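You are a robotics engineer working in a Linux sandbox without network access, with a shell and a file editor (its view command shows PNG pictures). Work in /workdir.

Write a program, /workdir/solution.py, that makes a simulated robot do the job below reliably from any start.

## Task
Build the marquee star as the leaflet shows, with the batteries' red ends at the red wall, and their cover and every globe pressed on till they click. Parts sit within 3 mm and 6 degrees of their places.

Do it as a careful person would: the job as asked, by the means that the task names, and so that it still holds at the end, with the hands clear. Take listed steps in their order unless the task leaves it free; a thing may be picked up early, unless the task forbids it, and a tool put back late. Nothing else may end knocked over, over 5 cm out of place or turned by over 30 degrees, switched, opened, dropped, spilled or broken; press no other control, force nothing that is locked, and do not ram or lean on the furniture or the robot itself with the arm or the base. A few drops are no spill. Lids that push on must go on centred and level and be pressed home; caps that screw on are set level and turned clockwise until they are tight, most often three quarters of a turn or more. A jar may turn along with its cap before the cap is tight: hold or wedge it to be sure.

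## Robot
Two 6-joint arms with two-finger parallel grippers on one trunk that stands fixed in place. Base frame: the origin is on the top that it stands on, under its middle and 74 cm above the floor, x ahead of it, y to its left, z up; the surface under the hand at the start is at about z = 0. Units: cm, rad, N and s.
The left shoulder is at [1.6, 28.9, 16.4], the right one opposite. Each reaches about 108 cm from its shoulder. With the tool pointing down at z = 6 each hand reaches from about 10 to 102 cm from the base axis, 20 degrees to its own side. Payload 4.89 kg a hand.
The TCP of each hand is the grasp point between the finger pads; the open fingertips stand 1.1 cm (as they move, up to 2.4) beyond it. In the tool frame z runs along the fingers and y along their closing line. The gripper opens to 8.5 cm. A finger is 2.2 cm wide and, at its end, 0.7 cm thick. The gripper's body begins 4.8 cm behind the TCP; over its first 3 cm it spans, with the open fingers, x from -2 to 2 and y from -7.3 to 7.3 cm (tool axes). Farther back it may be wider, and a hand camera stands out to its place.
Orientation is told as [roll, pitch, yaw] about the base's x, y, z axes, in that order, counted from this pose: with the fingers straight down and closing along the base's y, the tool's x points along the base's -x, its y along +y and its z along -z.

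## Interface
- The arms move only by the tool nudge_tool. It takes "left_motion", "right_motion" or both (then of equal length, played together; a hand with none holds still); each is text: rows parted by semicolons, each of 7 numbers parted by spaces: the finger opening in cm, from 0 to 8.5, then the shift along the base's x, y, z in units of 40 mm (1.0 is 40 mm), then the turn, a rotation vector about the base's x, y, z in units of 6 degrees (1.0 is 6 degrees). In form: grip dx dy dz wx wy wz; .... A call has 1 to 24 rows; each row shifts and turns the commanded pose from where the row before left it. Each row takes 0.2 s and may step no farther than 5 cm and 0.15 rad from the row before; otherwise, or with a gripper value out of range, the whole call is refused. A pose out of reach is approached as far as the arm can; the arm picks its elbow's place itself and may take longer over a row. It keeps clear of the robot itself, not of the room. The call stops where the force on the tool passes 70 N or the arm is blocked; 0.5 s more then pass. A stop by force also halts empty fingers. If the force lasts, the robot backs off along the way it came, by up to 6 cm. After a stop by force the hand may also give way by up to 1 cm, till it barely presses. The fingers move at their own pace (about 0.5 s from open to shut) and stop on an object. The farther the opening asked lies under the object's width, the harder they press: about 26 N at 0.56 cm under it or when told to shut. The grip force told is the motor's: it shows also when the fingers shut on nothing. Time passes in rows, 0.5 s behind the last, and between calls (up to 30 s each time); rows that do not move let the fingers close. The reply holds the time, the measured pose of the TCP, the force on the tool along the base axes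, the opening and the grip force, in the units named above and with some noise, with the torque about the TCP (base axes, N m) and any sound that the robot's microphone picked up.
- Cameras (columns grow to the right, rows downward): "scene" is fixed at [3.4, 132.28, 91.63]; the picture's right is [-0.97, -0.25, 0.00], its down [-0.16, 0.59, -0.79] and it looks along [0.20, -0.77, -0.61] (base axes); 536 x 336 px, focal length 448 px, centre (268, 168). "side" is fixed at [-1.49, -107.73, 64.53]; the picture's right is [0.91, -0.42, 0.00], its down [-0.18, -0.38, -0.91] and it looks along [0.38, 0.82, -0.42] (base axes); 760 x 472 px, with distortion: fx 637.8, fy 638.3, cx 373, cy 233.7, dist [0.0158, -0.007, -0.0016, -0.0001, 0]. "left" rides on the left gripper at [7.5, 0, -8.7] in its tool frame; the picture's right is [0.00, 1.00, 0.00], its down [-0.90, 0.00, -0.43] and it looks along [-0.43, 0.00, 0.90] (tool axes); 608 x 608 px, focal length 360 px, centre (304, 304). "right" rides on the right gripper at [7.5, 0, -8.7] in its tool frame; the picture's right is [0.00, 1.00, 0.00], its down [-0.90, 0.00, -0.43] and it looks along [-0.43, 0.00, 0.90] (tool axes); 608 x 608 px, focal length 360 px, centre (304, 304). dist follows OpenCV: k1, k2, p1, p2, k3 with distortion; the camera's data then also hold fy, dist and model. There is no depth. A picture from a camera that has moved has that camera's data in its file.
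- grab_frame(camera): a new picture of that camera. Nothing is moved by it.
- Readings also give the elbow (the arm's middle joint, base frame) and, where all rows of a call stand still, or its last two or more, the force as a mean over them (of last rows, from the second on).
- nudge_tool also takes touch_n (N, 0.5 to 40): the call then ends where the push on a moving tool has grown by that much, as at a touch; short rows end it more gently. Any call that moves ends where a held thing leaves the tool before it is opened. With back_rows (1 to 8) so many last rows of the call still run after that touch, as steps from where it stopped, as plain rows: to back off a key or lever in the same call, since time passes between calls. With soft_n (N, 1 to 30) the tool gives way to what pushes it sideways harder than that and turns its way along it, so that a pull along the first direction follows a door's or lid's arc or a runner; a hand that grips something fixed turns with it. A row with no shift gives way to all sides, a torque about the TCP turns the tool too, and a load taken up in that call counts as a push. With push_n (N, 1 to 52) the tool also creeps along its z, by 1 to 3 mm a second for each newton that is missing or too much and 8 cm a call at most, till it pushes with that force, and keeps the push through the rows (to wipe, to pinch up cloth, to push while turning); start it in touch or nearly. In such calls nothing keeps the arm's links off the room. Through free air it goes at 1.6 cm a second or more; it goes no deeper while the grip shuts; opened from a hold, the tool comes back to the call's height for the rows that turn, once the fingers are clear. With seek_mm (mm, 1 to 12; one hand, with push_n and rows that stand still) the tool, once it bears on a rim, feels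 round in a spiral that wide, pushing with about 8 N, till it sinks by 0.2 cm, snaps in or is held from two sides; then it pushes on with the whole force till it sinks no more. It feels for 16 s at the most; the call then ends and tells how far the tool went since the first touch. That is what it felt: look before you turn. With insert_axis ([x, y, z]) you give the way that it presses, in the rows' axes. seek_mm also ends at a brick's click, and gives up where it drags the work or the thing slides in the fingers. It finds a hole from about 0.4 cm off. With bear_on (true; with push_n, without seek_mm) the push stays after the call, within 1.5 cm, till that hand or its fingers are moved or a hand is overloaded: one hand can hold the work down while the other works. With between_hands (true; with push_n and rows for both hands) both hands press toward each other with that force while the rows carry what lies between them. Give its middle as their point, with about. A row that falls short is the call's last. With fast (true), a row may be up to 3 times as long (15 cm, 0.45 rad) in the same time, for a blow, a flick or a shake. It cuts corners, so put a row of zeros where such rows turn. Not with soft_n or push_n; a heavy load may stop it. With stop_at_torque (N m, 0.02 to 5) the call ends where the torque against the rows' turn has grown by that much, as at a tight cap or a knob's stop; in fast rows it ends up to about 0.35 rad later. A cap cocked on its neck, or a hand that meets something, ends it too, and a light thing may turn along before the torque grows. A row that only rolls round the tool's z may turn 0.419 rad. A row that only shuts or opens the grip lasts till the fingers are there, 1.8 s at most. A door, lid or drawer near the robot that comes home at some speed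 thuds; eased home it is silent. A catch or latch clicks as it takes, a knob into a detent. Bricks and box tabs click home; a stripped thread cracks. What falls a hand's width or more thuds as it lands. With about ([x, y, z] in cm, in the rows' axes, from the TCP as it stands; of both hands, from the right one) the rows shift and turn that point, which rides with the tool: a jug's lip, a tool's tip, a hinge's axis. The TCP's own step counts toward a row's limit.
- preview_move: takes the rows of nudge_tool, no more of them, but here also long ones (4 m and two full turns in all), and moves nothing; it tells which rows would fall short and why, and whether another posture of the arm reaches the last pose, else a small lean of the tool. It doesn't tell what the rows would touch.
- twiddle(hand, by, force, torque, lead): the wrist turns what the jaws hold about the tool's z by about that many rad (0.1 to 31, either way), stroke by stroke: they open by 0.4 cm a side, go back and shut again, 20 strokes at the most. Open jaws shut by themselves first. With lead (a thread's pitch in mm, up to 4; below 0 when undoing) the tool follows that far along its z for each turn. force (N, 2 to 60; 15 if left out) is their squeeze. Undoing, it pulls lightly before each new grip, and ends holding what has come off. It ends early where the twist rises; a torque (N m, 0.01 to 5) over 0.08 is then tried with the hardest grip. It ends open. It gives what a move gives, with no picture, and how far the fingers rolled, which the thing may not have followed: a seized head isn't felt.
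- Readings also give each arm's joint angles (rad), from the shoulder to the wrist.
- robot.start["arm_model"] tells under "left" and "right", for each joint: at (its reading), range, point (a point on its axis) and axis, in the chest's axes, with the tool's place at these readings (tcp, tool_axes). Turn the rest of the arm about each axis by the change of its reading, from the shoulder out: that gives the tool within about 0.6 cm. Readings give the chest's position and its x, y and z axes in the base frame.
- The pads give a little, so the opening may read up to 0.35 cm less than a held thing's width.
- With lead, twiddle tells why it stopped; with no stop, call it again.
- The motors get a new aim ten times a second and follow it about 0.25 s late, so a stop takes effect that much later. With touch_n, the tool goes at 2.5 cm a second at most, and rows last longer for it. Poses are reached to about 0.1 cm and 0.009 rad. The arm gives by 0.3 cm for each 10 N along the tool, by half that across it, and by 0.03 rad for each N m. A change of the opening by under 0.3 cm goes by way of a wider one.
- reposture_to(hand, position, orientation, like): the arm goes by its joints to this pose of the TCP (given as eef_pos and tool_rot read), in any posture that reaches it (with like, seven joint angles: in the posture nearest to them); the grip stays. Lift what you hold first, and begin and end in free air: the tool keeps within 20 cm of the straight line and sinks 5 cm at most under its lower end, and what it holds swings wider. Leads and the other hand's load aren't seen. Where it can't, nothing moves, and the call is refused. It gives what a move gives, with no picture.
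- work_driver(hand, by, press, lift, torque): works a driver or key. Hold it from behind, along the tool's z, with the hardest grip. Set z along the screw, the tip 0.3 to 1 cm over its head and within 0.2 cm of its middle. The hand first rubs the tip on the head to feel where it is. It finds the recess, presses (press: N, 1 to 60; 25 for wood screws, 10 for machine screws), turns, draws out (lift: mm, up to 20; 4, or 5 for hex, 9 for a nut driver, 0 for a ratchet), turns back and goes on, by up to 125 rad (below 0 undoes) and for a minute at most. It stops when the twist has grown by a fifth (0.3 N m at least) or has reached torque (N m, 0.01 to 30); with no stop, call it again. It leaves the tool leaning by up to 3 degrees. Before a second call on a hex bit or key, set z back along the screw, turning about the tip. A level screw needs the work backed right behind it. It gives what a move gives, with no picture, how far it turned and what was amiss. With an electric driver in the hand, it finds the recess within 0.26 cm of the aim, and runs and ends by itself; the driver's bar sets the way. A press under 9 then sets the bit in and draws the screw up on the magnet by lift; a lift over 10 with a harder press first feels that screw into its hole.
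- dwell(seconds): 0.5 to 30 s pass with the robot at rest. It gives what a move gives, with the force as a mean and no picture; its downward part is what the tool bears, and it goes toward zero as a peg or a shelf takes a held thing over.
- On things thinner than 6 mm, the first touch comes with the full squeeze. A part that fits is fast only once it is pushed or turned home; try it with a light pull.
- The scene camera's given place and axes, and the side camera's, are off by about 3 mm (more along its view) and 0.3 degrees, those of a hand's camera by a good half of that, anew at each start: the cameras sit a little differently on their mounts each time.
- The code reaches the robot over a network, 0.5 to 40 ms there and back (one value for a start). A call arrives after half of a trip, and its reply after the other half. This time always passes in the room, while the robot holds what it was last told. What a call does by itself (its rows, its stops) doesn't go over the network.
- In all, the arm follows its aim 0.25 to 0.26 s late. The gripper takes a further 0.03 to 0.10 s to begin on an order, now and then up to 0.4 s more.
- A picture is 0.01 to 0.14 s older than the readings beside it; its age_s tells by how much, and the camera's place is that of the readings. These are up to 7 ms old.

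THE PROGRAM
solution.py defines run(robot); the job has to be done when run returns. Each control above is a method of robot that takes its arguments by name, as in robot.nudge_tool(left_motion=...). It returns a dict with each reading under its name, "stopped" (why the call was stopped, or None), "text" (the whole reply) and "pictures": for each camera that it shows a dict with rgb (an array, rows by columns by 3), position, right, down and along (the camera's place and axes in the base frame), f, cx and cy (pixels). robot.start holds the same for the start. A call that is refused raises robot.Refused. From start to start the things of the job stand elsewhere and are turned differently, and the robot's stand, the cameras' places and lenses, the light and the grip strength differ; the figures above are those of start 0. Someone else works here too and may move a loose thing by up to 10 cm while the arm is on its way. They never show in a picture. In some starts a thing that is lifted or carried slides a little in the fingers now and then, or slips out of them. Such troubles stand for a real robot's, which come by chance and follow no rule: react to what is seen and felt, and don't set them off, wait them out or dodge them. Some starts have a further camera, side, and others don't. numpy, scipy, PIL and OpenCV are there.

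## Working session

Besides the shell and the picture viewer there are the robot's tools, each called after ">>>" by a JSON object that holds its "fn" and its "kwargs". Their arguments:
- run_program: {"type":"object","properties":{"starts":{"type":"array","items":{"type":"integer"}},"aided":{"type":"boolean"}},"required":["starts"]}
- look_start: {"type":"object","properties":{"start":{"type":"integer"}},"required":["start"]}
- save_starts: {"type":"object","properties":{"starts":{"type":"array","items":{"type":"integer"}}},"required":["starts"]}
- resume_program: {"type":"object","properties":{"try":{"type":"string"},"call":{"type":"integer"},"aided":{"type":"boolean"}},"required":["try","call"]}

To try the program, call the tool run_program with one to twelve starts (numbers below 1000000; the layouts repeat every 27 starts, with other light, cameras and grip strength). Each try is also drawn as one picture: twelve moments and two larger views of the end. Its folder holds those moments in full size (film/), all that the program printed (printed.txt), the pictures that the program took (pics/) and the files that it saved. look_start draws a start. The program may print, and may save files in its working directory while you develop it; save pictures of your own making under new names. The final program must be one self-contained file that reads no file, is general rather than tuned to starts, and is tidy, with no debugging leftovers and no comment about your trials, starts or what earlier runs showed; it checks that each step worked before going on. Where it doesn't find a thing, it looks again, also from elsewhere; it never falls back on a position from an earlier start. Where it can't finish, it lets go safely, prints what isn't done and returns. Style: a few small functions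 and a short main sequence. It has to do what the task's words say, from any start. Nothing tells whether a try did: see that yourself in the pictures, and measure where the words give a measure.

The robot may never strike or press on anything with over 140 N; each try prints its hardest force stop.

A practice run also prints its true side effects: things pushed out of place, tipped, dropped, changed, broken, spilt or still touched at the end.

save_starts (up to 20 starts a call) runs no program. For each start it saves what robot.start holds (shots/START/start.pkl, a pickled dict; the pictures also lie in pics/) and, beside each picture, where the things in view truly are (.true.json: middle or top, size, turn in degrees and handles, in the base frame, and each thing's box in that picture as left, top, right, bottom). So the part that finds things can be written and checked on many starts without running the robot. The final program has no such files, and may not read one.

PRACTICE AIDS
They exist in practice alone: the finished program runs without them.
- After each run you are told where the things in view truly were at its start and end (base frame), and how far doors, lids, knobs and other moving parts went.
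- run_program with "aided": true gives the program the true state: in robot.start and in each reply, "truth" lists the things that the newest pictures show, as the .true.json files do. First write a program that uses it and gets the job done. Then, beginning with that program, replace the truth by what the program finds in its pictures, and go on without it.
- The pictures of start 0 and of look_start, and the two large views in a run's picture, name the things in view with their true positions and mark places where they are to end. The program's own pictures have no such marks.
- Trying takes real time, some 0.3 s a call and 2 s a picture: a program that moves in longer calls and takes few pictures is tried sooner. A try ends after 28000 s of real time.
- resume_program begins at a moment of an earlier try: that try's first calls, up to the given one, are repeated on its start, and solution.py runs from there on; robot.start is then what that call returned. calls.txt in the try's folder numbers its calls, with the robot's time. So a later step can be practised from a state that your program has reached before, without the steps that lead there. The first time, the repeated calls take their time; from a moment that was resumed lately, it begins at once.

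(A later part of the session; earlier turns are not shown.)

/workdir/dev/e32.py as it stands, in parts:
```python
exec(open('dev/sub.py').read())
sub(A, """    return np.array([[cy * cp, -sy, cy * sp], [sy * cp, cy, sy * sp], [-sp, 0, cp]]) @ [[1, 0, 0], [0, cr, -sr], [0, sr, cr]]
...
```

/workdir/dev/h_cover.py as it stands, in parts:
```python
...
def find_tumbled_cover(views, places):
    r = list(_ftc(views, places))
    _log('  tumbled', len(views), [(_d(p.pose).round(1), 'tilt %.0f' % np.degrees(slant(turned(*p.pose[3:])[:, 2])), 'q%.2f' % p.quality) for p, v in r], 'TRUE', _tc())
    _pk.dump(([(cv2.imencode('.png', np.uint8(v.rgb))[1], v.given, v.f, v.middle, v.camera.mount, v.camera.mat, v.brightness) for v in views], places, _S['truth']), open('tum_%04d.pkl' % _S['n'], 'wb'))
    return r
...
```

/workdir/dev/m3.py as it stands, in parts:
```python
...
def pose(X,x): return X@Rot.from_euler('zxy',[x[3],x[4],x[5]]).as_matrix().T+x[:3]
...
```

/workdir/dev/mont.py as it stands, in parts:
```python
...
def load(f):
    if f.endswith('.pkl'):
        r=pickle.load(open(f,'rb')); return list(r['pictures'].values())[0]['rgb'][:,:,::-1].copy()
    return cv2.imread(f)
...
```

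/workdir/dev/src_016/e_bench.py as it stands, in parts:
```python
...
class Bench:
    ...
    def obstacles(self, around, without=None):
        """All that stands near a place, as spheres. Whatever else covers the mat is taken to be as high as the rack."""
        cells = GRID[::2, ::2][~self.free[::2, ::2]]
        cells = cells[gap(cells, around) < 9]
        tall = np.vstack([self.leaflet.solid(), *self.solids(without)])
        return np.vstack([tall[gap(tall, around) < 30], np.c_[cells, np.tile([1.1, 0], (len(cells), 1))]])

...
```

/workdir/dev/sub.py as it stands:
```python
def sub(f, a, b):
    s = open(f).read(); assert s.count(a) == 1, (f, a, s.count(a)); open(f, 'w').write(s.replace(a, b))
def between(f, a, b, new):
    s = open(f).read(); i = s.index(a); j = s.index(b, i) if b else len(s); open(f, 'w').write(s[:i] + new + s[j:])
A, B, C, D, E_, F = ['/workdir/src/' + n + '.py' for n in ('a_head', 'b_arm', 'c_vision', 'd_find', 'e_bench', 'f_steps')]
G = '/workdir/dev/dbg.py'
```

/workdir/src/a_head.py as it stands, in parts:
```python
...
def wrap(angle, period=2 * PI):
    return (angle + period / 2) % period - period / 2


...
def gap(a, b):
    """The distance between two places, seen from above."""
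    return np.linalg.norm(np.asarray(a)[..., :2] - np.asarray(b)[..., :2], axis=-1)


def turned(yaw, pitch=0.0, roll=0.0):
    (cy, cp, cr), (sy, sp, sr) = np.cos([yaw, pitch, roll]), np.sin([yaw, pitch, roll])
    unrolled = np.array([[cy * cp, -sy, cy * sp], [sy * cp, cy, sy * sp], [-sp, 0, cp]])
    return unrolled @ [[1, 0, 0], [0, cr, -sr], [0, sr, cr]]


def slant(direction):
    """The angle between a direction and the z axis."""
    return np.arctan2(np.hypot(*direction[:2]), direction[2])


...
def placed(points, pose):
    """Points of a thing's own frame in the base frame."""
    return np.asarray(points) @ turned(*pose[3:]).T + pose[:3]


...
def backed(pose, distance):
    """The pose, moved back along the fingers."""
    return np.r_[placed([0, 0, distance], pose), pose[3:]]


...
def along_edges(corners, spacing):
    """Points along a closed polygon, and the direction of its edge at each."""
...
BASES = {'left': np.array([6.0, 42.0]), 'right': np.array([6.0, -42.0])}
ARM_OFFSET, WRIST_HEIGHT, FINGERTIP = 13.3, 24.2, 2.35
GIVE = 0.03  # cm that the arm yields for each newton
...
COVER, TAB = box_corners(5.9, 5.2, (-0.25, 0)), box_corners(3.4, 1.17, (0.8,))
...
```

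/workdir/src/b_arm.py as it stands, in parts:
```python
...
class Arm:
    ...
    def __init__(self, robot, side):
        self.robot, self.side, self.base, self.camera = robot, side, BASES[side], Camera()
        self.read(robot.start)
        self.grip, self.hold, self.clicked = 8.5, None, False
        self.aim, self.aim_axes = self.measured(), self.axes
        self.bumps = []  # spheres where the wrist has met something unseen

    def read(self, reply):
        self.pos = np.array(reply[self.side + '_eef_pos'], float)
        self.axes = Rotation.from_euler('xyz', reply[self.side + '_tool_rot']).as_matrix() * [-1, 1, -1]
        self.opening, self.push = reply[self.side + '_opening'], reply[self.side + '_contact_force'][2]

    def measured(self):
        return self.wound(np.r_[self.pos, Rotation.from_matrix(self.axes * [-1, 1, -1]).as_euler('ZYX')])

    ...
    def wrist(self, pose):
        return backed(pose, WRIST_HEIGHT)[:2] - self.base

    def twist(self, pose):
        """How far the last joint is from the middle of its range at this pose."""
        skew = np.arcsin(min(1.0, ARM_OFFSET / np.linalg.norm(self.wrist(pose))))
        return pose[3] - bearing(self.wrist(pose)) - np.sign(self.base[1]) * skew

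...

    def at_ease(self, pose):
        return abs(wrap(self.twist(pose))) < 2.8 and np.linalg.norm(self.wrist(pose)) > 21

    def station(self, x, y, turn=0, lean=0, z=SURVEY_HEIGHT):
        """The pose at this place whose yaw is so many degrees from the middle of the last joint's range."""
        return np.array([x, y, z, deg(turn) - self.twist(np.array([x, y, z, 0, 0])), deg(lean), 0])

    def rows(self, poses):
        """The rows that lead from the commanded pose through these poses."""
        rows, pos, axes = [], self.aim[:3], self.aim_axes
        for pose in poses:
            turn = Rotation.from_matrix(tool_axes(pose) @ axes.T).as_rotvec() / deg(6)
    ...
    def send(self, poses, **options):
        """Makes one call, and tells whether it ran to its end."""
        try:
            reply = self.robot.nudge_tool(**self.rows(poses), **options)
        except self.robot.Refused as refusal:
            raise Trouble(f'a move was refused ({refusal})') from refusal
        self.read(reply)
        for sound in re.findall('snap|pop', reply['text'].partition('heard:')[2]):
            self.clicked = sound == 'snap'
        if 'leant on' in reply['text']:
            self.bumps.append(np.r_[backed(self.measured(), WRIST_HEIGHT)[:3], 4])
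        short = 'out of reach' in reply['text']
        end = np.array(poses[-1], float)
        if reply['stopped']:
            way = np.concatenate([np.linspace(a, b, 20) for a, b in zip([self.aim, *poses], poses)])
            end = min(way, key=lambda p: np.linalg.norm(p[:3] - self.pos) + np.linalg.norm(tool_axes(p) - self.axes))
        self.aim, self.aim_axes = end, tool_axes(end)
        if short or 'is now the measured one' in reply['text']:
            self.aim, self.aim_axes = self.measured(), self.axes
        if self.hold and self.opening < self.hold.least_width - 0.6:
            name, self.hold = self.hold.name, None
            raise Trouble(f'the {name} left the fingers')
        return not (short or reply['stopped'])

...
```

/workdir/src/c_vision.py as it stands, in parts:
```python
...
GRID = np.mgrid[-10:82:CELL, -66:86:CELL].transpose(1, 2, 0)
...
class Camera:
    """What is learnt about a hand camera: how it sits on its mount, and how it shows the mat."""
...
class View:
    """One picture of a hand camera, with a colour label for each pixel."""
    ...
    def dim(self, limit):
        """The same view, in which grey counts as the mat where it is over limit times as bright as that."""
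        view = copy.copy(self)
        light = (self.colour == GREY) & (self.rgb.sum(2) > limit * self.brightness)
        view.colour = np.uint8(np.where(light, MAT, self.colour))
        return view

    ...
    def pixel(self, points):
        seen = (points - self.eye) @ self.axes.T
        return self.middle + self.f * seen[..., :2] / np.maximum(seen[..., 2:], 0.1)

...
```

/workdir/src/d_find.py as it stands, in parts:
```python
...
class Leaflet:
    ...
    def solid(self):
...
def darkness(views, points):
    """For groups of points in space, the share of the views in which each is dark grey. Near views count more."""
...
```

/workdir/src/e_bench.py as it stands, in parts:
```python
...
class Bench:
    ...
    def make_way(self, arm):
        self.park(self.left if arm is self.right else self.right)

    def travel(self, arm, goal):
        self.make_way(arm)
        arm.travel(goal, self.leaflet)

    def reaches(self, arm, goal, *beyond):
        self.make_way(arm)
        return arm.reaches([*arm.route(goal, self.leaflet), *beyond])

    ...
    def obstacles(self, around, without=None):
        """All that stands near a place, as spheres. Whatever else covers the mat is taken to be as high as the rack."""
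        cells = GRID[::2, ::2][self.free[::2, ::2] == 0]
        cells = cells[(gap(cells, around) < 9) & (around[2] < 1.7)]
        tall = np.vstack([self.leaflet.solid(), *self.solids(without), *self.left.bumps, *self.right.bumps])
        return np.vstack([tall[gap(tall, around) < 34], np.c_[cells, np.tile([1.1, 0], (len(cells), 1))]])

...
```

```bash
cd /workdir; for s in 300 301 302 303; do echo == $s; grep -E "tumbled|TROUBLE|SAID|CYCLE|wall|grip a cover.*RELAY|END" runs/039_start$s/trace.txt | sed -e 's/array(//; s/  */ /g' | awk '!/wall/ || !w++' | cut -c1-190; done
```

```text
== 300
 42 61 leaflet [57. 14.98 0. 2. 0. ] wall 78.0 star [ 37.45 14.51 0. 356.57 0. ] real 80
 95 155 TROUBLE the battery left the fingers
 198 333 CYCLE 1 [-1.34 -7.06]
 252 429 tumbled 15 [([ 34.5, 6.5, 4.9, -113.7, 0.6, 0. ]), 'tilt 1', 'q0.84')] TRUE [34.6, 6.6, 5.1] y66.0 t0
 253 429 choose grip a cover cost 0.21 [34.5 6.49 7.41 66.29 -0.58 -0.03] clear 0.49 [ 34.51 6.51 4.91 -113.71 0.58 0.03] q0.84 RELAY lean [-0. 0.] w1.17 rest 0.2
 264 468 tumbled 3 [([ 34.5, 6.5, 4.9, -113.8, -0.8, 0. ]), 'tilt 1', 'q0.87')] TRUE [34.6, 6.6, 5.1] y66.0 t0
 265 468 choose grip a cover cost 0.98 [ 34.54 6.55 7.28 -23.78 -0.01 -0.76] clear 0.35 [ 34.53 6.52 4.88 -113.78 -0.76 0.01] q0.87 RELAY lean [-0. 0.] w3.40 rest 0.2
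 288 524 CYCLE 2 [-4.6 -6.84]
 299 543 tumbled 3 [([ 33.9, 6.8, 4.9, -155.5, 1.3, -1.6]), 'tilt 2', 'q0.83')] TRUE [34.0, 6.8, 5.2] y-155.0 t2
 300 543 choose grip a cover cost 0.32 [33.91 6.67 7.39 24.55 -1.35 1.63] clear 0.47 [ 33.93 6.76 4.89 -155.45 1.35 -1.63] q0.83 RELAY lean [-0. 0.] w1.17 rest 0.2
 311 570 tumbled 3 [([ 33.9, 6.8, 4.9, -155.4, 0.9, -1. ]), 'tilt 1', 'q0.81')] TRUE [34.0, 6.8, 5.2] y-155.0 t2
 312 570 choose grip a cover cost 1.03 [ 33.91 6.75 7.27 114.62 -0.99 -0.86] clear 0.35 [ 33.93 6.8 4.87 -155.4 0.86 -0.99] q0.81 RELAY lean [-0. 0.] w3.40 rest 0.2
 334 620 CYCLE 3 [-6.94 2.6 ]
 345 637 tumbled 3 [([32.1, 17.2, 3.2, 35. , 57.3, -1.8]), 'tilt 57', 'q0.77')] TRUE [32.4, 17.4, 3.3] y-145.0 t57
 346 637 choose grip a cover cost 0.40 [33.44 18.3 5.53 36.14 21.33 -1.04] clear 0.84 [32.08 17.24 3.22 35.01 57.32 -1.79] q0.77 RELAY lean [-36. 0.] w1.17 rest 0.3
 357 666 tumbled 3 [] TRUE [32.4, 17.4, 3.3] y-145.0 t57
 357 666 TROUBLE there is no way to grip a cover
 409 761 tumbled 15 [([32.1, 17.2, 3.2, 35.1, 57.4, -1.9]), 'tilt 57', 'q0.76')] TRUE [32.4, 17.4, 3.3] y-145.0 t57
 410 761 choose grip a cover cost 0.40 [33.44 18.31 5.5 36.26 21.4 -1.1 ] clear 0.83 [32.08 17.25 3.19 35.06 57.39 -1.89] q0.76 RELAY lean [-36. 0.] w1.17 rest 0.3
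 421 803 tumbled 3 [] TRUE [32.4, 17.4, 3.3] y-145.0 t57
 421 803 TROUBLE there is no way to grip a cover
 473 900 tumbled 15 [([ 32.1, 17.2, 3.2, -144.8, -57.3, 1.8]), 'tilt 57', 'q0.76')] TRUE [32.4, 17.4, 3.3] y-145.0 t57
 474 900 choose grip a cover cost 0.40 [33.42 18.31 5.48 36.33 21.28 -1.05] clear 0.82 [ 32.06 17.25 3.17 -144.82 -57.27 1.81] q0.76 RELAY lean [-36. 0.] w1.17 rest 0.3
 485 940 tumbled 3 [([32.1, 17.2, 3.2, 34.5, 57.5, -1.7]), 'tilt 58', 'q0.74')] TRUE [32.4, 17.4, 3.3] y-145.0 t57
 486 940 choose grip a cover cost 0.40 [33.49 18.26 5.52 35.58 21.51 -0.99] clear 0.84 [32.11 17.22 3.22 34.49 57.51 -1.72] q0.74 RELAY lean [-36. 0.] w1.17 rest 0.3
 509 995 CYCLE 4 [1.18 2.33]
 520 1013 tumbled 3 [([ 37.3, 15.8, 2.7, -160.2, 0.1, 0. ]), 'tilt 0', 'q0.78')] TRUE [37.3, 15.8, 3.0] y-160.0 t1
 521 1013 choose grip a cover cost 0.06 [37.29 15.79 5.19 19.82 -0.12 -0.03] clear 0.58 [ 37.29 15.79 2.69 -160.18 0.12 0.03] q0.78 RELAY lean [-0. 0.] w1.17 rest 0.2
 532 1040 tumbled 3 [([37.3, 15.8, 2.7, 19.8, 0.3, -0.1]), 'tilt 0', 'q0.79')] TRUE [37.3, 15.8, 3.0] y-160.0 t1
 533 1040 choose grip a cover cost 0.27 [ 37.3 15.8 5.11 109.83 0.07 0.31] clear 0.49 [37.29 15.79 2.71 19.83 0.31 -0.07] q0.79 RELAY lean [-0. 0.] w3.40 rest 0.2
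 555 1091 CYCLE 5 [-4.74 -5.11]
 566 1108 tumbled 3 [([ 34. , 8.2, 5. , 138.4, -1.3, -2.8]), 'tilt 3', 'q0.80')] TRUE [34.1, 8.3, 5.2] y138.0 t2
 567 1108 choose grip a cover cost 0.16 [34.15 8.28 7.54 48.57 9.16 1.34] clear 0.63 [ 34.01 8.21 4.95 138.36 -1.32 -2.84] q0.80 RELAY lean [12. 0.] w3.40 rest 0.3
 578 1135 tumbled 3 [([ 34. , 8.2, 4.9, -41.6, 1.5, 1.7]), 'tilt 2', 'q0.80')] TRUE [34.1, 8.3, 5.2] y138.0 t2
 579 1135 choose grip a cover cost 0.19 [34.21 8.33 7.53 48.64 10.34 1.56] clear 0.63 [ 34.02 8.23 4.94 -41.64 1.53 1.66] q0.80 RELAY lean [12. 0.] w3.40 rest 0.3
 587 1157 TROUBLE the cover left the fingers
 639 1248 tumbled 15 [([ 21.7, 20.6, 0.3, 122.3, 0. ]), 'tilt 0', 'q0.84')] TRUE [21.8, 20.6, 0.5] y122.0 t0
 640 1248 choose grip a cover cost 4.17 [21.74 20.59 2.72 32.29 0. 0. ] clear 1.76 [ 21.74 20.59 0.32 122.29 0. ] q0.84 RELAY lean [0. 0.] w3.40 rest 0.3
 644 1273 choose grip a cover cost 3.36 [21.8 20.6 2.59 32.3 0. 0. ] clear 1.69 [ 21.8 20.6 0.19 122.3 0. ] q1.00 RELAY lean [0. 0.] w3.40 rest 0.3
 666 1317 CYCLE 6 [-0.75 -0.86]
 677 1334 tumbled 3 [([ 35.8, 14.2, 2.7, 172.8, -0.1, 0.7]), 'tilt 1', 'q0.81')] TRUE [35.9, 14.3, 3.0] y173.0 t1
 678 1334 choose grip a cover cost 0.12 [35.81 14.27 5.19 -7.16 0.08 -0.71] clear 0.57 [ 35.8 14.24 2.69 172.84 -0.08 0.71] q0.81 RELAY lean [-0. 0.] w1.17 rest 0.2
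 689 1362 tumbled 3 [([ 35.8, 14.2, 2.7, 172.8, -0.5, 0.4]), 'tilt 1', 'q0.81')] TRUE [35.9, 14.3, 3.0] y173.0 t1
 690 1362 choose grip a cover cost 1.65 [35.82 14.26 5.16 -7.22 0.48 -0.42] clear 0.55 [ 35.8 14.24 2.66 172.78 -0.48 0.42] q0.81 RELAY lean [-0. 0.] w1.17 rest 0.2
 713 1414 CYCLE 7 [-0.66 6.12]
 725 1438 tumbled 3 [([ 39.5, 19.7, 2.4, 62.2, 14. , 153.5]), 'tilt 150', 'q0.80')] TRUE [39.7, 19.6, 2.1] y63.0 t152
 725 1438 TROUBLE there is no way to grip a cover
 777 1534 tumbled 15 [([ 39.5, 19.7, 2.4, -117.6, -13.6, -153.3]), 'tilt 150', 'q0.68')] TRUE [39.7, 19.6, 2.1] y63.0 t152
 777 1534 TROUBLE there is no way to grip a cover
 829 1644 tumbled 15 [([ 39.5, 19.7, 2.4, 62.4, 13.5, 153.5]), 'tilt 150', 'q0.70')] TRUE [39.7, 19.6, 2.1] y63.0 t152
 829 1644 TROUBLE there is no way to grip a cover
 829 1644 END pics 173 real 1869
== 301
 42 62 leaflet [58.75 8.25 0. 0. 0. ] wall 78.5 star [35.61 6.35 0. -0.71 0. ] real 82
 159 216 choose grip a cover cost 3.63 [ 23.79 -27.34 3.11 104. 15. 0. ] clear 3.21 [ 23.88 -27.71 0.4 104. 0. ] q1.00 RELAY lean [15. 0.] w1.17 rest 0.3
 166 220 choose grip a cover cost 2.96 [ 23.75 -27.39 3.03 104.04 15. 0. ] clear 3.06 [ 23.84 -27.75 0.32 104.04 0. ] q1.00 RELAY lean [15. 0.] w1.17 rest 0.3
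 188 263 CYCLE 1 [-2.63 -2.28]
 242 358 tumbled 15 [([ 34. , 5.4, 2.7, -27.8, 0. , -0.1]), 'tilt 0', 'q0.82')] TRUE [33.9, 5.4, 3.0] y152.0 t1
 243 358 choose grip a cover cost 0.13 [ 33.99 5.4 5.21 -27.8 0.01 -0.09] clear 0.61 [ 33.99 5.4 2.71 -27.8 0.01 -0.09] q0.82 RELAY lean [-0. 0.] w1.17 rest 0.2
 254 395 tumbled 3 [([ 34. , 5.4, 2.7, -27.9, 0.1, -0.5]), 'tilt 1', 'q0.83')] TRUE [33.9, 5.4, 3.0] y152.0 t1
 255 395 choose grip a cover cost 1.05 [34.45 6.28 5.36 62.2 36.52 0.09] clear 0.43 [ 33.99 5.42 2.75 -27.85 0.08 -0.52] q0.83 RELAY lean [36. 0.] w3.40 rest 0.3
 278 454 CYCLE 2 [ 9.15 -1.02]
 289 474 tumbled 3 [] TRUE [49.1, -0.2, 0.5] y-145.0 t180
 300 496 TROUBLE the fingers missed the cover
 353 586 tumbled 15 [([ 49.1, -0.2, 0.9, 34.8, 1.3, -177.7]), 'tilt 177', 'q0.96')] TRUE [49.1, -0.2, 0.5] y-145.0 t180
 354 586 choose grip a cover cost 5.43 [ 49.94 -1.29 2.19 -55.27 2.29 -1.31] clear 2.57 [ 49.15 -0.2 0.93 34.78 1.31 -177.71] q0.96 RELAY lean [ 0. -0.] w5.90 rest 0.8
 365 624 tumbled 3 [([ 49.1, -0.2, 0.9, -145.3, -0.8, 179.6]), 'tilt 179', 'q0.85')] TRUE [49.1, -0.2, 0.5] y-145.0 t180
 366 624 choose grip a cover cost 3.83 [ 49.25 -0.3 2.27 -56.18 48.37 -1.16] clear 0.64 [ 49.15 -0.18 0.86 -145.31 -0.77 179.62] q0.85 RELAY lean [-56. 0.] w5.90 rest 4.3
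 390 694 CYCLE 3 [ 1.24 -0.57]
 401 711 tumbled 3 [([ 37.4, 6.6, 2.9, -23. , 38.4, -5.2]), 'tilt 39', 'q0.72')] TRUE [37.6, 6.6, 3.0] y-23.0 t38
 402 711 choose grip a cover cost 0.84 [ 35.72 7.43 5.68 -18.08 -21.43 -4.41] clear 0.60 [ 37.44 6.6 2.92 -22.96 38.4 -5.24] q0.72 RELAY lean [-45. 0.] w5.20 rest 1.0
 413 739 tumbled 3 [([ 37.4, 6.6, 2.9, 156.7, -38.4, 5.7]), 'tilt 39', 'q0.69')] TRUE [37.6, 6.6, 3.0] y-23.0 t38
 414 739 choose grip a cover cost 0.84 [ 35.72 7.46 5.7 -18.03 -21.41 -4.76] clear 0.60 [ 37.44 6.62 2.94 156.71 -38.39 5.65] q0.69 RELAY lean [-45. 0.] w5.20 rest 1.0
 438 800 CYCLE 4 [2.18 5.4 ]
 449 818 tumbled 3 [([ 37.6, 12.4, 1.9, 11.9, -0.1, -168.6]), 'tilt 169', 'q0.51')] TRUE [37.6, 12.4, 1.1] y11.0 t180
 449 818 TROUBLE there is no way to grip a cover 2: the arm would meet the robot's body; shor 10: the arm would meet the robot's body; sho
 501 912 tumbled 15 [([ 37.6, 12.4, 1.9, -168.7, 11.3, -179.2]), 'tilt 169', 'q0.54')] TRUE [37.6, 12.4, 1.1] y11.0 t180
 501 912 TROUBLE there is no way to grip a cover 2: the arm would meet the robot's body; shor 10: the arm would meet the robot's body; sho
 553 1020 tumbled 15 [([ 37.6, 12.4, 1.9, -168.7, 9.9, -179.2]), 'tilt 170', 'q0.52')] TRUE [37.6, 12.4, 1.1] y11.0 t180
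 553 1020 TROUBLE there is no way to grip a cover 2: the arm would meet the robot's body; shor 10: the arm would meet the robot's body; sho
 553 1020 END pics 102 real 1159
== 302
 42 62 leaflet [56.25 -0.77 0. 2. 0. ] wall 78.25 star [38.17 4.56 0. 2.11 0. ] real 81
 140 212 choose grip a cover cost 3.84 [ 13.27 -26.78 2.7 64.69 27. 0. ] clear 5.47 [ 12.95 -27.45 -0.04 64.69 0. ] q1.00 RELAY lean [27. 0.] w1.17 rest 0.3
 143 217 choose grip a cover cost 2.92 [ 12.88 -26.7 2.99 64.67 15. 0. ] clear 6.12 [ 12.71 -27.04 0.29 64.67 0. ] q1.00 RELAY lean [15. 0.] w1.17 rest 0.3
 148 229 TROUBLE the fingers missed the cover
 201 321 tumbled 15 [([ 18.8, -34.8, 0.3, -113.6, 0. ]), 'tilt 0', 'q0.95')] TRUE [18.8, -34.7, 0.5] y66.0 t0
 202 321 choose grip a cover cost 4.07 [ 19.14 -34.08 3.05 66.37 27. 0. ] clear 3.16 [ 18.84 -34.75 0.31 -113.63 0. ] q0.95 RELAY lean [27. 0.] w1.17 rest 0.3
 205 344 choose grip a cover cost 3.16 [ 19.14 -34.02 3.04 66.31 27. 0. ] clear 3.14 [ 18.84 -34.69 0.3 66.31 0. ] q1.00 RELAY lean [27. 0.] w1.17 rest 0.3
 228 388 CYCLE 1 [-1.9 1.46]
 229 391 TROUBLE the cover left the fingers
 280 478 tumbled 15 [([ 50.3, -9.6, 0.9, -5.4, 0.1, -177.2]), 'tilt 177', 'q0.97')] TRUE [50.3, -9.5, 0.5] y174.0 t180
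 281 478 choose grip a cover cost 4.70 [ 50.32 -9.77 2.34 -95.52 50.83 -0.13] clear 0.52 [ 50.34 -9.57 0.93 -5.43 0.08 -177.17] q0.97 RELAY lean [-56. 0.] w5.90 rest 4.3
 294 524 tumbled 3 [([ 50.3, -9.5, 0.8, 174.4, -0.3, 179.9]), 'tilt 180', 'q0.96')] TRUE [50.3, -9.5, 0.5] y174.0 t180
 295 524 choose grip a cover cost 3.40 [ 50.2 -10.98 2.26 -95.97 48.08 -0.48] clear 0.36 [ 50.34 -9.54 0.84 174.38 -0.32 179.92] q0.96 RELAY lean [-56. 0.] w5.90 rest 3.0
 308 571 SAID the right forearm leant on something, up to 82 N
 308 571 SAID hardest press of base, trunk or arm so far: 81 N
 308 571 SAID stops so far: 1
 309 575 SAID the right forearm leant on something, up to 72 N
 309 575 SAID stops so far: 2
 321 599 CYCLE 2 [-2.57 -0.12]
 333 622 tumbled 3 [([ 36.6, 4.5, 2.7, -108.5, -0.4, 0.3]), 'tilt 1', 'q0.85')] TRUE [36.5, 4.5, 3.0] y-108.0 t0
 334 622 choose grip a cover cost 0.06 [36.59 4.52 5.23 71.47 0.42 -0.33] clear 0.63 [ 36.6 4.5 2.74 -108.53 -0.42 0.33] q0.85 RELAY lean [-0. 0.] w1.17 rest 0.2
 345 648 tumbled 3 [([ 36.6, 4.5, 2.7, -108.6, -0.4, 0.4]), 'tilt 1', 'q0.85')] TRUE [36.5, 4.5, 3.0] y-108.0 t0
 346 648 choose grip a cover cost 0.26 [ 36.58 4.5 5.13 -18.58 -0.45 -0.42] clear 0.50 [ 36.6 4.48 2.73 -108.58 -0.42 0.45] q0.85 RELAY lean [-0. 0.] w3.40 rest 0.2
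 369 705 CYCLE 3 [-1.96 4.23]
 381 728 tumbled 3 [([ 32.1, 7.4, 2.7, -122.9, -45.7, -179.3]), 'tilt 134', 'q0.88')] TRUE [32.0, 7.3, 2.5] y57.0 t135
 381 728 TROUBLE there is no way to grip a cover 11: the arm would meet the robot's body; sho 11: the arm would meet the robot's body; sho
 433 822 tumbled 15 [([ 32.1, 7.4, 2.7, -122.9, -45.8, 180.6]), 'tilt 134', 'q0.89')] TRUE [32.0, 7.3, 2.5] y57.0 t135
 433 822 TROUBLE there is no way to grip a cover 11: the arm would meet the robot's body; sho 11: the arm would meet the robot's body; sho
 485 930 tumbled 15 [([ 32.1, 7.4, 2.7, 57.1, 45.7, -180.4]), 'tilt 134', 'q0.88')] TRUE [32.0, 7.3, 2.5] y57.0 t135
 485 930 TROUBLE there is no way to grip a cover 11: the arm would meet the robot's body; sho 11: the arm would meet the robot's body; sho
 485 930 END pics 95 real 1072
== 303
 42 63 leaflet [48.75 4.45 0. 6. 0. ] wall 73.5 star [23.49 14.35 0. 1.37 0. ] real 83
 155 242 CYCLE 1 [0.51 1.96]
 209 338 tumbled 15 [([ 22.2, 15.2, 2.8, -110.2, -0.7, 0.4]), 'tilt 1', 'q0.78')] TRUE [22.2, 15.2, 3.0] y70.0 t0
 210 338 choose grip a cover cost 0.03 [22.22 15.27 5.27 69.84 0.69 -0.37] clear 0.66 [ 22.23 15.24 2.77 -110.16 -0.69 0.37] q0.78 RELAY lean [-0. 0.] w1.17 rest 0.2
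 220 375 tumbled 3 [([ 22.2, 15.2, 2.8, -110.4, -0.7, 0.5]), 'tilt 1', 'q0.77')] TRUE [22.2, 15.2, 3.0] y70.0 t0
 221 375 choose grip a cover cost 0.73 [ 22.2 15.27 5.18 -20.36 -0.49 -0.75] clear 0.40 [ 22.21 15.24 2.78 -110.36 -0.75 0.49] q0.77 RELAY lean [-0. 0.] w3.40 rest 0.2
 244 433 CYCLE 2 [-6.55 -0.99]
 257 457 tumbled 3 [([ 18.5, 10.4, 2.2, 1.4, -24.6, 179.3]), 'tilt 155', 'q0.61')] TRUE [18.7, 10.4, 1.9] y-178.0 t151
 257 457 TROUBLE there is no way to grip a cover 2: the arm would meet the robot's body; shor 2: the arm would meet the robot's body; shor
 309 554 tumbled 15 [([ 18.4, 10.5, 2.5, 179.6, 23. , 175.9]), 'tilt 157', 'q0.62')] TRUE [18.7, 10.4, 1.9] y-178.0 t151
 309 554 TROUBLE there is no way to grip a cover 2: the arm would meet the robot's body; shor 2: the arm would meet the robot's body; shor
 361 663 tumbled 15 [] TRUE [18.7, 10.4, 1.9] y-178.0 t151
 361 663 TROUBLE there is no way to grip a cover 2: the arm would meet the robot's body; shor 2: the arm would meet the robot's body; shor
 361 663 END pics 71 real 751
```

```bash
cd /workdir && awk '$1>=294 && $1<=321' runs/039_start302/trace.txt | cut -c1-220; sed -n '300,312p' runs/039_start302/calls.txt; python - <<'EOF'
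import pickle, json
st=pickle.load(open('/workdir/shots/0/start.pkl','rb')); print(json.dumps(st['arm_model']['right']))
EOF
```

```text
 294  524   tumbled 3 [(array([ 50.3,  -9.5,   0.8, 174.4,  -0.3, 179.9]), 'tilt 180', 'q0.96')] TRUE [50.3, -9.5, 0.5] y174.0 t180
 295  524   choose grip a cover cost 3.40 [ 50.2  -10.98   2.26 -95.97  48.08  -0.48] clear 0.36 [ 50.34  -9.54   0.84 174.38  -0.32 179.92] q0.96 RELAY lean [-56.   0.] w5.90 rest 3.0
 299  546    nudge r {'touch_n': 6} [ 50.14 -12.04   3.07] F [-0.3 -0.2 -0.7] op 7.12  
 300  549    nudge r {'touch_n': 3} [ 50.25 -10.63   1.92] F [0.5 0.5 0.3] op 7.12 stopped in row 13 (right hand): the force on the tool changed by as mu 
 302  551    shut 5.88 [ 50.19 -10.66   2.24]
 304  554   choose put the cover down cost 0.28 [ 49.43 -37.3    4.06 -24.   -56.     0.  ] clear 1.37 [ 51.   -38.     3.01 336.     0.  ] q1.00 RELAY lean [-56.   0.] w5.90 rest 3.0
 307  565    nudge r {'touch_n': 6} [ 49.55 -37.4    5.17] F [-0.2  0.4 -1. ] op 5.88  
 308  571    SAID the right forearm leant on something, up to 82 N
 308  571    SAID hardest press of base, trunk or arm so far: 81 N
 308  571    SAID stops so far: 1
 308  571    nudge r {'touch_n': 2} [ 49.41 -37.97   5.02] F [0.8 0.4 0. ] op 5.88 stopped in row 19 (right hand): the arm was blocked (forearm on someth 
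 309  575    SAID the right forearm leant on something, up to 72 N
 309  575    SAID stops so far: 2
 309  575    nudge r {'touch_n': 3} [ 49.28 -37.87   4.95] F [ 0.3 -0.6 -0.2] op 5.88 stopped in row 17 (right hand): the arm was blocked (forearm on someth 
 312  578   choose grip a cover cost 0.12 [ 51.   -38.     5.51 -24.     0.     0.  ] clear 6.89 [ 51.   -38.     3.01 336.     0.  ] q1.00 ready
 315  583   choose grip a cover cost 0.19 [ 48.46 -37.67   2.77  67.75   0.     0.  ] clear 4.34 [ 48.46 -37.67   0.27  67.75   0.  ] q1.00 ready
 317  593    nudge r {'touch_n': 6} [ 48.39 -37.68   4.  ] F [ 0.   0.5 -0.6] op 2.38  
 318  596    nudge r {'touch_n': 3} [ 48.49 -37.59   2.61] F [ 0.   0.2 -0.3] op 2.38 stopped in row 12 (right hand): the force on the tool changed by as mu 
 320  598    shut 1.2 [ 48.46 -37.68   2.72]
 321  599 CYCLE 2 [-2.57 -0.12]
300 549.1 s nudge_tool
301 549.9 s nudge_tool
302 551.3 s nudge_tool
303 553.6 s nudge_tool
304 553.7 s preview_move
305 559.0 s nudge_tool
306 561.5 s nudge_tool
307 565.0 s nudge_tool
308 570.6 s nudge_tool
309 575.2 s nudge_tool
310 576.2 s nudge_tool
311 578.1 s nudge_tool
312 578.1 s preview_move
{"at": [-0.11921, -0.011, 0.0, 1.83172, 1.82073, 1.5708, -0.11921], "range": [[-2.96706, 2.96706], [-1.65806, 1.95477], [0.0, 0.0], [0.03491, 2.86234], [-1.15192, 4.76475], [-2.96706, 2.96706], [-3.05433, 3.05433]], "point": [[6.0, -42.0, 0.0], [7.64, -28.3, 0.0], [7.64, -28.3, 0.0], [5.62, -41.25, 42.5], [43.33, -45.77, 32.81], [44.84, -33.16, 32.81], [54.77, -34.35, 22.81]], "axis": [[0.0, 0.0, 1.0], [0.119, 0.9929, 0.0], [0.0, 0.0, 0.0], [0.119, 0.9929, 0.0], [-0.119, -0.9929, 0.0], [-0.9929, 0.119, 0.0], [0.0, 0.0, -1.0]], "slides": [false, false, false, false, false, false, false], "tcp": [54.77, -34.35, 8.6], "tool_axes":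 [[-1.0, 0.0, 0.0], [0.0, 1.0, 0.0], [0.0, 0.0, -1.0]]}
```

View /workdir/runs/039_start302/film.png

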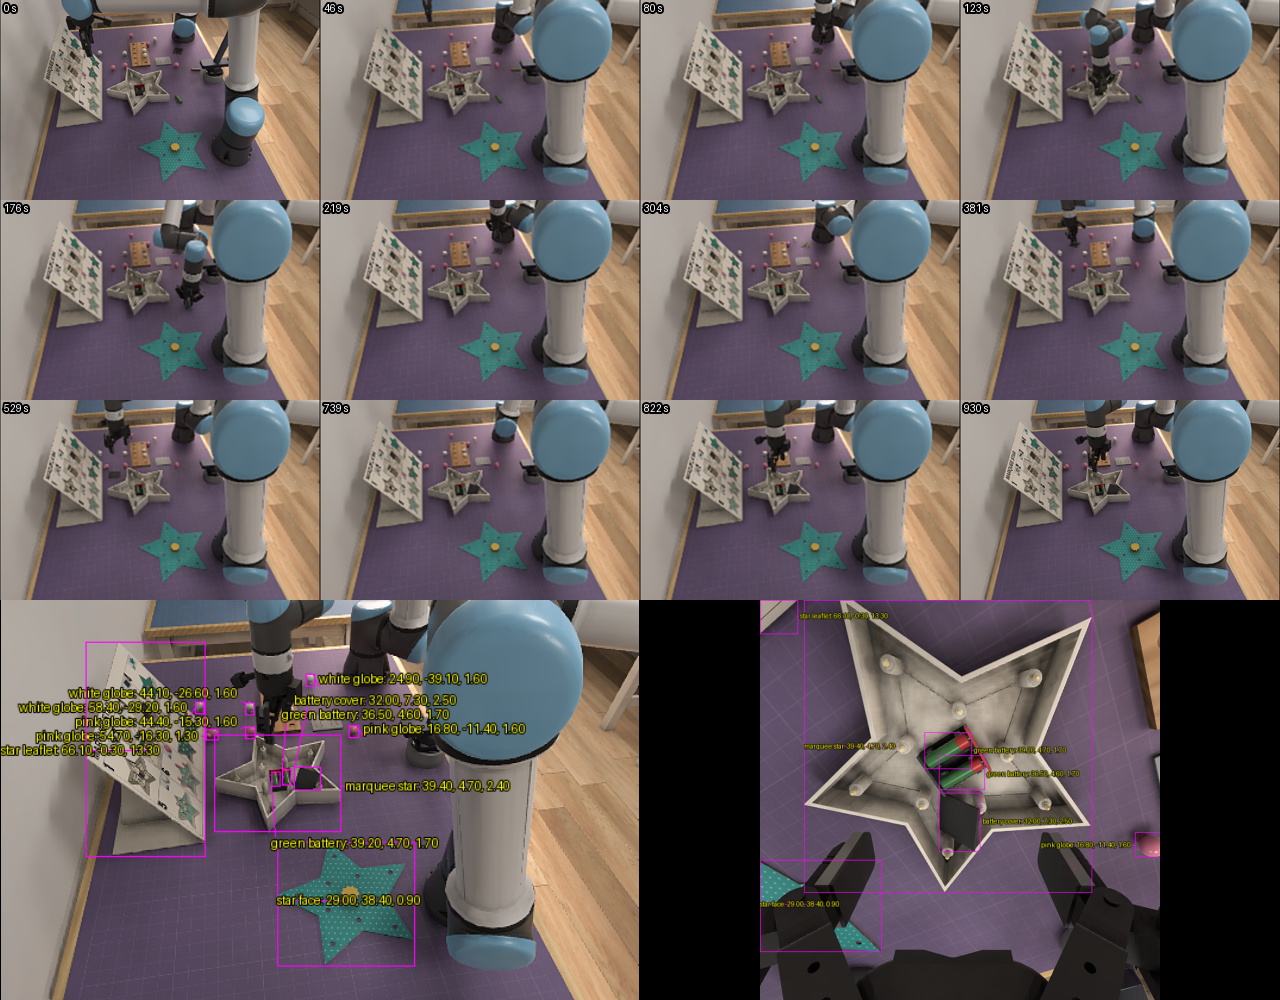

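```bash
cd /workdir && python - <<'EOF'
exec(open('dev/sub.py').read())
sub(A, "ARM_OFFSET, WRIST_HEIGHT, FINGERTIP = 13.3, 24.2, 2.35", "ARM_OFFSET, WRIST_LINK, WRIST_HEIGHT, HOUSING, FINGERTIP = 13.3, 10.0, 24.2, 7.5, 2.35")
sub(B, "        self.bumps = []  # spheres where the wrist has met something unseen\n", "        self.bumps = []  # where the wrist was when the arm met something unseen\n")
sub(B, "self.bumps.append(np.r_[backed(self.measured(), WRIST_HEIGHT)[:3], 4])", "self.bumps.append(self.wrist(self.measured()))")
sub(B, '''    def at_ease(self, pose):
        return abs(wrap(self.twist(pose))) < 2.8 and np.linalg.norm(self.wrist(pose)) > 21
''', '''    def at_ease(self, pose):
        barred = np.hypot(*pose[4:]) > 0.3 and any(gap(self.wrist(pose), bump) < 12 for bump in self.bumps)
        return abs(wrap(self.twist(pose))) < 2.8 and np.linalg.norm(self.wrist(pose)) > 21 and not barred

    def housings(self, pose):
        """The middles of the joints' housings, from the wrist to the forearm's end."""
        plane = np.r_[backed(pose, WRIST_HEIGHT)[:3], pose[3] - self.twist(pose)]
        outward, _, up = turned(*pose[3:])[:, 2] @ turned(plane[3])
        link = WRIST_LINK * np.array([-up, 0, outward]) / np.hypot(up, outward)
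        return placed([0 * link, link, link + [0, np.sign(self.base[1]) * ARM_OFFSET, 0]], plane)
''')
sub(E_, '''        self.make_way(arm)
        return arm.reaches(''', '''        """Whether the arm can go there, with its wrist clear of the leaflet, the wall and all that is on the table."""
        housings = np.vstack([arm.housings(pose) for pose in (goal, *beyond)])
        room = KDTree(self.leaflet.solid()[:, :3]).query(housings)[0].min() if self.leaflet else np.inf
        if min(room - 1, housings[:, 2].min() - 7) < HOUSING:
            return False
        self.make_way(arm)
        return arm.reaches(''')
sub(E_, ", *self.left.bumps, *self.right.bumps])", "])")
sub(E_, "around) < 34]", "around) < 30]")
EOF
cat > dev/t_tum2.py <<'EOF'
exec(open('/workdir/dev/rv.py').read())
import pickle, time
def _d(p): return np.r_[p[:3], np.degrees(p[3:])]
def load(f):
    vs, places, truth = pickle.load(open(f, 'rb')); V = []
    for png, given, foc, mid, mount, mat, br in vs:
        c = Camera(); c.mount, c.mat, c.brightness = mount, mat, br
        V.append(View(dict(rgb=cv2.imdecode(png, 1), f=foc, cx=mid[0] + .5, cy=mid[1] + .5, position=given[0], right=given[1][0], down=given[1][1], along=given[1][2]), c, 8.5))
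    return V, places, [t for t in truth if 'cover' in t['name']], truth
def crop(v, c, pose=None, r=110, sc=1.5):
    im = np.uint8(np.clip(v.rgb[..., ::-1] * 1.4, 0, 255)).copy()
    if pose is not None:
        for pts in (COVER[4:], TAB): cv2.polylines(im, [np.int32(v.pixel(placed(pts, pose)))], True, (0, 255, 255), 1)
    x, y = v.pixel(np.array(c, float)); return cv2.resize(cv2.getRectSubPix(im, (2 * r, 2 * r), (float(x), float(y))), None, fx=sc, fy=sc)
if __name__ == '__main__' and len(sys.argv) > 1:
    rows = []
    for f in sys.argv[1:]:
        V, places, t, _ = load(f); t0 = time.time(); r = list(find_tumbled_cover(V, places)); t = t[0] if t else dict(centre=[0,0,0], tilt=0)
        s = 'NONE'
        if r:
            p = r[0][0]; e = np.linalg.norm(placed([0, 0, .275], p.pose) - t['centre']); dt = np.degrees(slant(turned(*p.pose[3:])[:, 2])) - t['tilt']
            s = 'err %.2f tilt %+.0f q%.2f %s' % (e, dt, p.quality, 'BAD' * int(e > .35 or abs(dt) > 6))
        print(f[5:], len(V), t['centre'], t['tilt'], s, '%.1fs' % (time.time() - t0))
        rows.append(np.hstack([crop(v, t['centre'], r[0][0].pose if r else None) for v in V[-3:]]))
    if len(rows) < 7: cv2.imwrite('/workdir/v/a.png', np.vstack(rows))
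EOF
python dev/t_tum2.py runs/039_start300/tum_0357.pkl runs/039_start300/tum_0725.pkl runs/039_start301/tum_0449.pkl runs/039_start303/tum_0257.pkl
```

```text
039_start300/tum_0357.pkl 3 [32.4, 17.4, 3.3] 57 err 0.12 tilt +0 q0.72  3.7s
039_start300/tum_0725.pkl 3 [39.7, 19.6, 2.1] 152 err 0.11 tilt -2 q0.80  3.5s
039_start301/tum_0449.pkl 3 [37.6, 12.4, 1.1] 180 NONE 3.7s
039_start303/tum_0257.pkl 3 [18.7, 10.4, 1.9] 151 err 0.14 tilt +5 q0.62  3.7s
```

View /workdir/v/a.png

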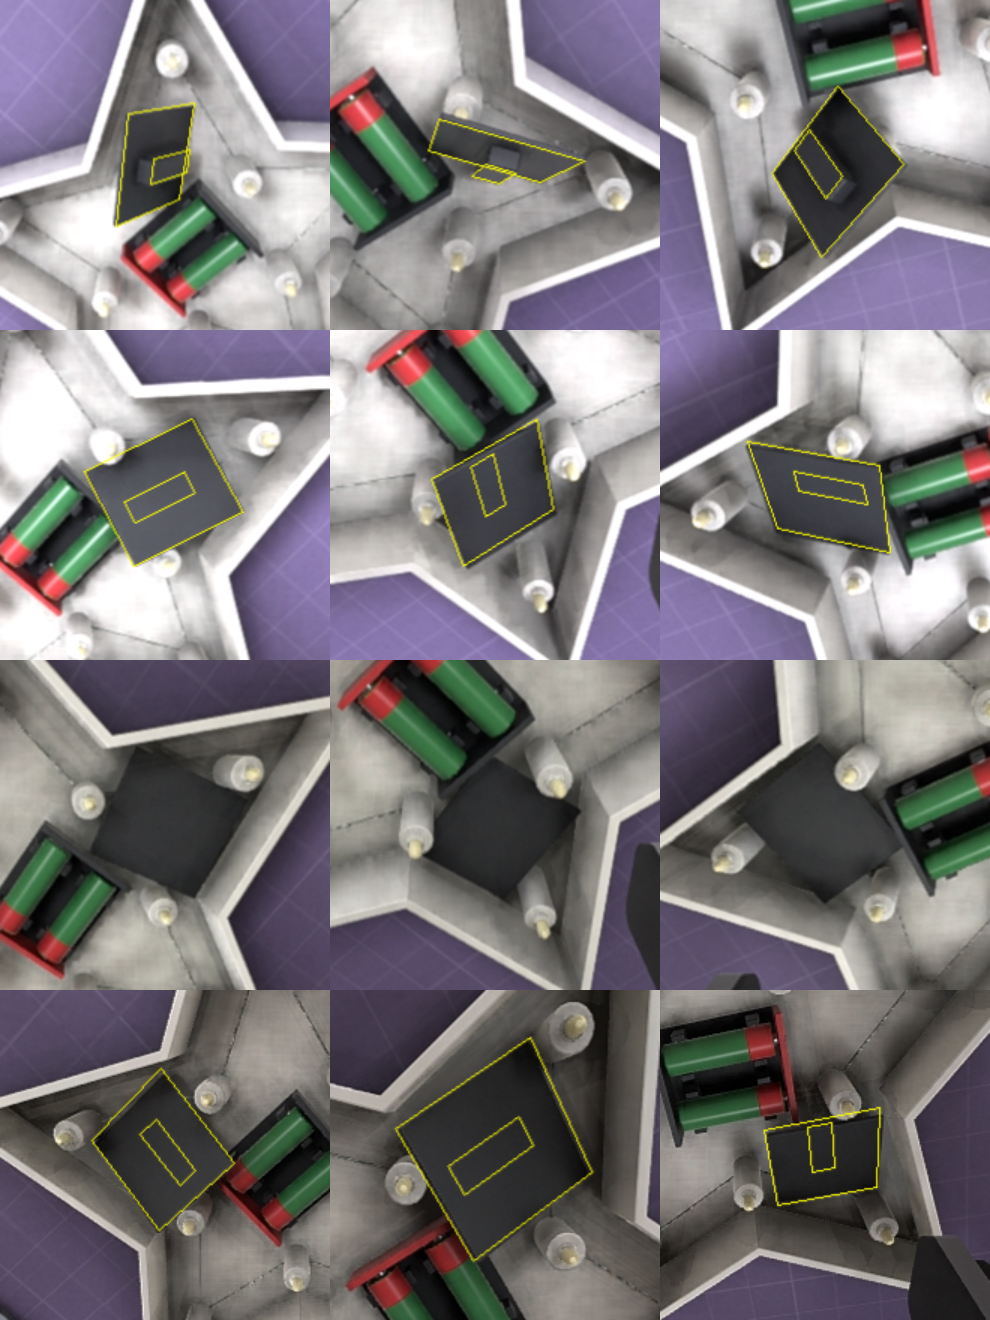

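```bash
cd /workdir && cat > dev/t_tum3.py <<'EOF'
import sys; sys.argv=sys.argv[:1]
exec(open('/workdir/dev/t_tum2.py').read())
def search(views, points, limits, seed, N=12000, pop=600, keep=8):
    def rings(*scales):
        return np.vstack([along_edges(scale * COVER[4:], 1.0)[0] for scale in scales]) - [0, 0, 0.12]
    def merits(guesses):
        axes = Rotation.from_quat(guesses[:, 3:]).inv().as_matrix()
        plate, margin = (darkness(views, own @ axes + guesses[:, None, :3]).mean(1) for own in (rings(0.25, 0.55, 0.8, 0.94), rings(1.08, 1.25)))
        return plate ** 2 - 0.8 * margin
    views, random = [view.dim(l) for view in views for l in limits], np.random.default_rng(seed)
    chance = darkness(views, points).ravel() ** 8 + 1e-9
    guesses = np.c_[random.choice(points.reshape(-1, 3), N, p=chance / chance.sum()), Rotation.random(N, random).as_quat()]
    for spread in np.geomspace(0.6, 0.08, 16):
        guesses = guesses[np.argsort(-merits(guesses))[:int(keep + pop * spread ** 2)]]
        steps = random.normal(0, spread, (len(guesses), 24, 7)) * np.repeat([1, 0.2], [3, 4]); steps[:, 0] = 0
        best = merits((guesses[:, None] + steps).reshape(-1, 7)).reshape(-1, 24).argmax(1)
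        guesses += steps[np.arange(len(guesses)), best]
    return guesses, merits(guesses)
seen=set()
for f in sorted(glob.glob('runs/039*/tum_*.pkl')):
    V, places, t, _ = load(f)
    if len(V) > 3 or not t: continue
    t = t[0]
    if t['tilt'] < 5 and tuple(t['centre']) in seen: continue
    seen.add(tuple(t['centre']))
    cells = GRID[::2, ::2][np.min([gap(GRID[::2, ::2], place) for place in places], 0) < 15]
    points = np.stack([np.c_[cells, np.full(len(cells), z)] for z in np.arange(0.3, 6, 0.5)], 1)
    br=[]
    for v in V:
        x,y=v.pixel(np.array(t['centre'])); br.append(np.median(cv2.getRectSubPix(v.rgb,(15,15),(float(x),float(y))).sum(2))/v.brightness)
    out=[]
    for limits in ((0.95,), (0.75,), (0.6,), (0.95, 0.65)):
        s=''
        for seed in (1,2):
            g, m = search(V, points, limits, seed); ok = np.linalg.norm(g[:, :3] - t['centre'], axis=1) < 0.9
            s+='%d/%.2f '%(ok.sum(), m.max())
        out.append(s)
    print(f[14:], t['tilt'], np.round(br,2), '| '.join(out))
EOF
time python dev/t_tum3.py
```

```text
300/tum_0264.pkl 0 [0.56 0.56 0.8 ] 11/0.84 11/0.84 | 6/0.58 3/0.56 | 7/0.45 8/0.45 | 11/0.67 11/0.67 
300/tum_0299.pkl 2 [0.64 0.65 0.8 ] 11/0.78 11/0.78 | 2/0.46 1/0.48 | 0/0.37 0/0.37 | 6/0.45 10/0.45 
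300/tum_0345.pkl 57 [0.43 0.54 0.38] 11/0.52 9/0.53 | 11/0.59 11/0.58 | 11/0.70 11/0.72 | 11/0.60 11/0.60 
300/tum_0357.pkl 57 [0.45 0.66 0.38] 7/0.51 9/0.51 | 11/0.61 11/0.59 | 8/0.61 8/0.58 | 11/0.58 11/0.58 
300/tum_0421.pkl 57 [0.45 0.68 0.39] 10/0.50 6/0.51 | 11/0.57 11/0.60 | 8/0.55 7/0.57 | 11/0.59 11/0.58 
300/tum_0485.pkl 57 [0.45 0.67 0.39] 8/0.51 10/0.52 | 11/0.59 11/0.59 | 9/0.53 7/0.53 | 11/0.57 11/0.58 
300/tum_0520.pkl 1 [0.59 0.56 0.75] 11/0.72 11/0.74 | 9/0.62 8/0.63 | 3/0.39 2/0.39 | 11/0.60 11/0.60 
300/tum_0566.pkl 2 [0.63 0.65 0.83] 11/0.75 11/0.75 | 3/0.45 7/0.45 | 0/0.39 0/0.36 | 11/0.43 7/0.43 
300/tum_0677.pkl 1 [0.61 0.59 0.79] 11/0.78 11/0.77 | 4/0.50 3/0.53 | 0/0.32 1/0.31 | 11/0.58 11/0.57 
300/tum_0725.pkl 152 [0.57 0.46 0.48] 3/0.51 5/0.52 | 11/0.64 11/0.65 | 11/0.64 11/0.65 | 11/0.63 11/0.64 
301/tum_0254.pkl 1 [0.61 0.59 0.8 ] 11/0.77 11/0.77 | 7/0.59 8/0.61 | 4/0.35 7/0.34 | 11/0.58 11/0.59 
301/tum_0289.pkl 180 [0.54 0.56 0.52] 9/0.65 11/0.64 | 10/0.66 9/0.66 | 11/0.64 10/0.65 | 11/0.73 10/0.75 
301/tum_0365.pkl 180 [0.6  0.56 0.63] 11/0.89 11/0.89 | 11/0.89 11/0.89 | 0/0.49 0/0.51 | 11/0.89 11/0.90 
301/tum_0401.pkl 38 [0.49 0.52 0.51] 10/0.75 11/0.76 | 11/0.78 11/0.80 | 11/0.77 11/0.80 | 11/0.81 11/0.80 
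301/tum_0413.pkl 38 [0.48 0.51 0.51] 11/0.77 11/0.78 | 11/0.80 11/0.81 | 11/0.80 11/0.80 | 11/0.81 11/0.82 
301/tum_0449.pkl 180 [0.54 0.51 0.64] 0/0.56 0/0.57 | 10/0.60 9/0.60 | 9/0.57 9/0.53 | 10/0.59 11/0.59 
302/tum_0294.pkl 180 [0.59 0.56 0.6 ] 11/0.88 11/0.88 | 11/0.88 11/0.88 | 5/0.57 8/0.59 | 11/0.93 11/0.93 
302/tum_0333.pkl 0 [0.65 0.61 0.83] 11/0.78 11/0.78 | 6/0.53 6/0.54 | 1/0.37 3/0.37 | 10/0.60 11/0.60 
302/tum_0381.pkl 135 [0.45 0.52 0.47] 9/0.55 10/0.56 | 11/0.66 11/0.67 | 11/0.75 11/0.75 | 11/0.64 11/0.64 
303/tum_0220.pkl 0 [0.61 0.61 0.78] 11/0.83 11/0.83 | 11/0.74 10/0.73 | 7/0.38 9/0.35 | 11/0.65 11/0.66 
303/tum_0257.pkl 151 [0.64 0.56 0.48] 0/0.57 0/0.58 | 11/0.69 11/0.68 | 0/0.52 0/0.53 | 10/0.55 7/0.53 
real	2m29.377s
user	2m28.661s
sys	0m3.461s
```

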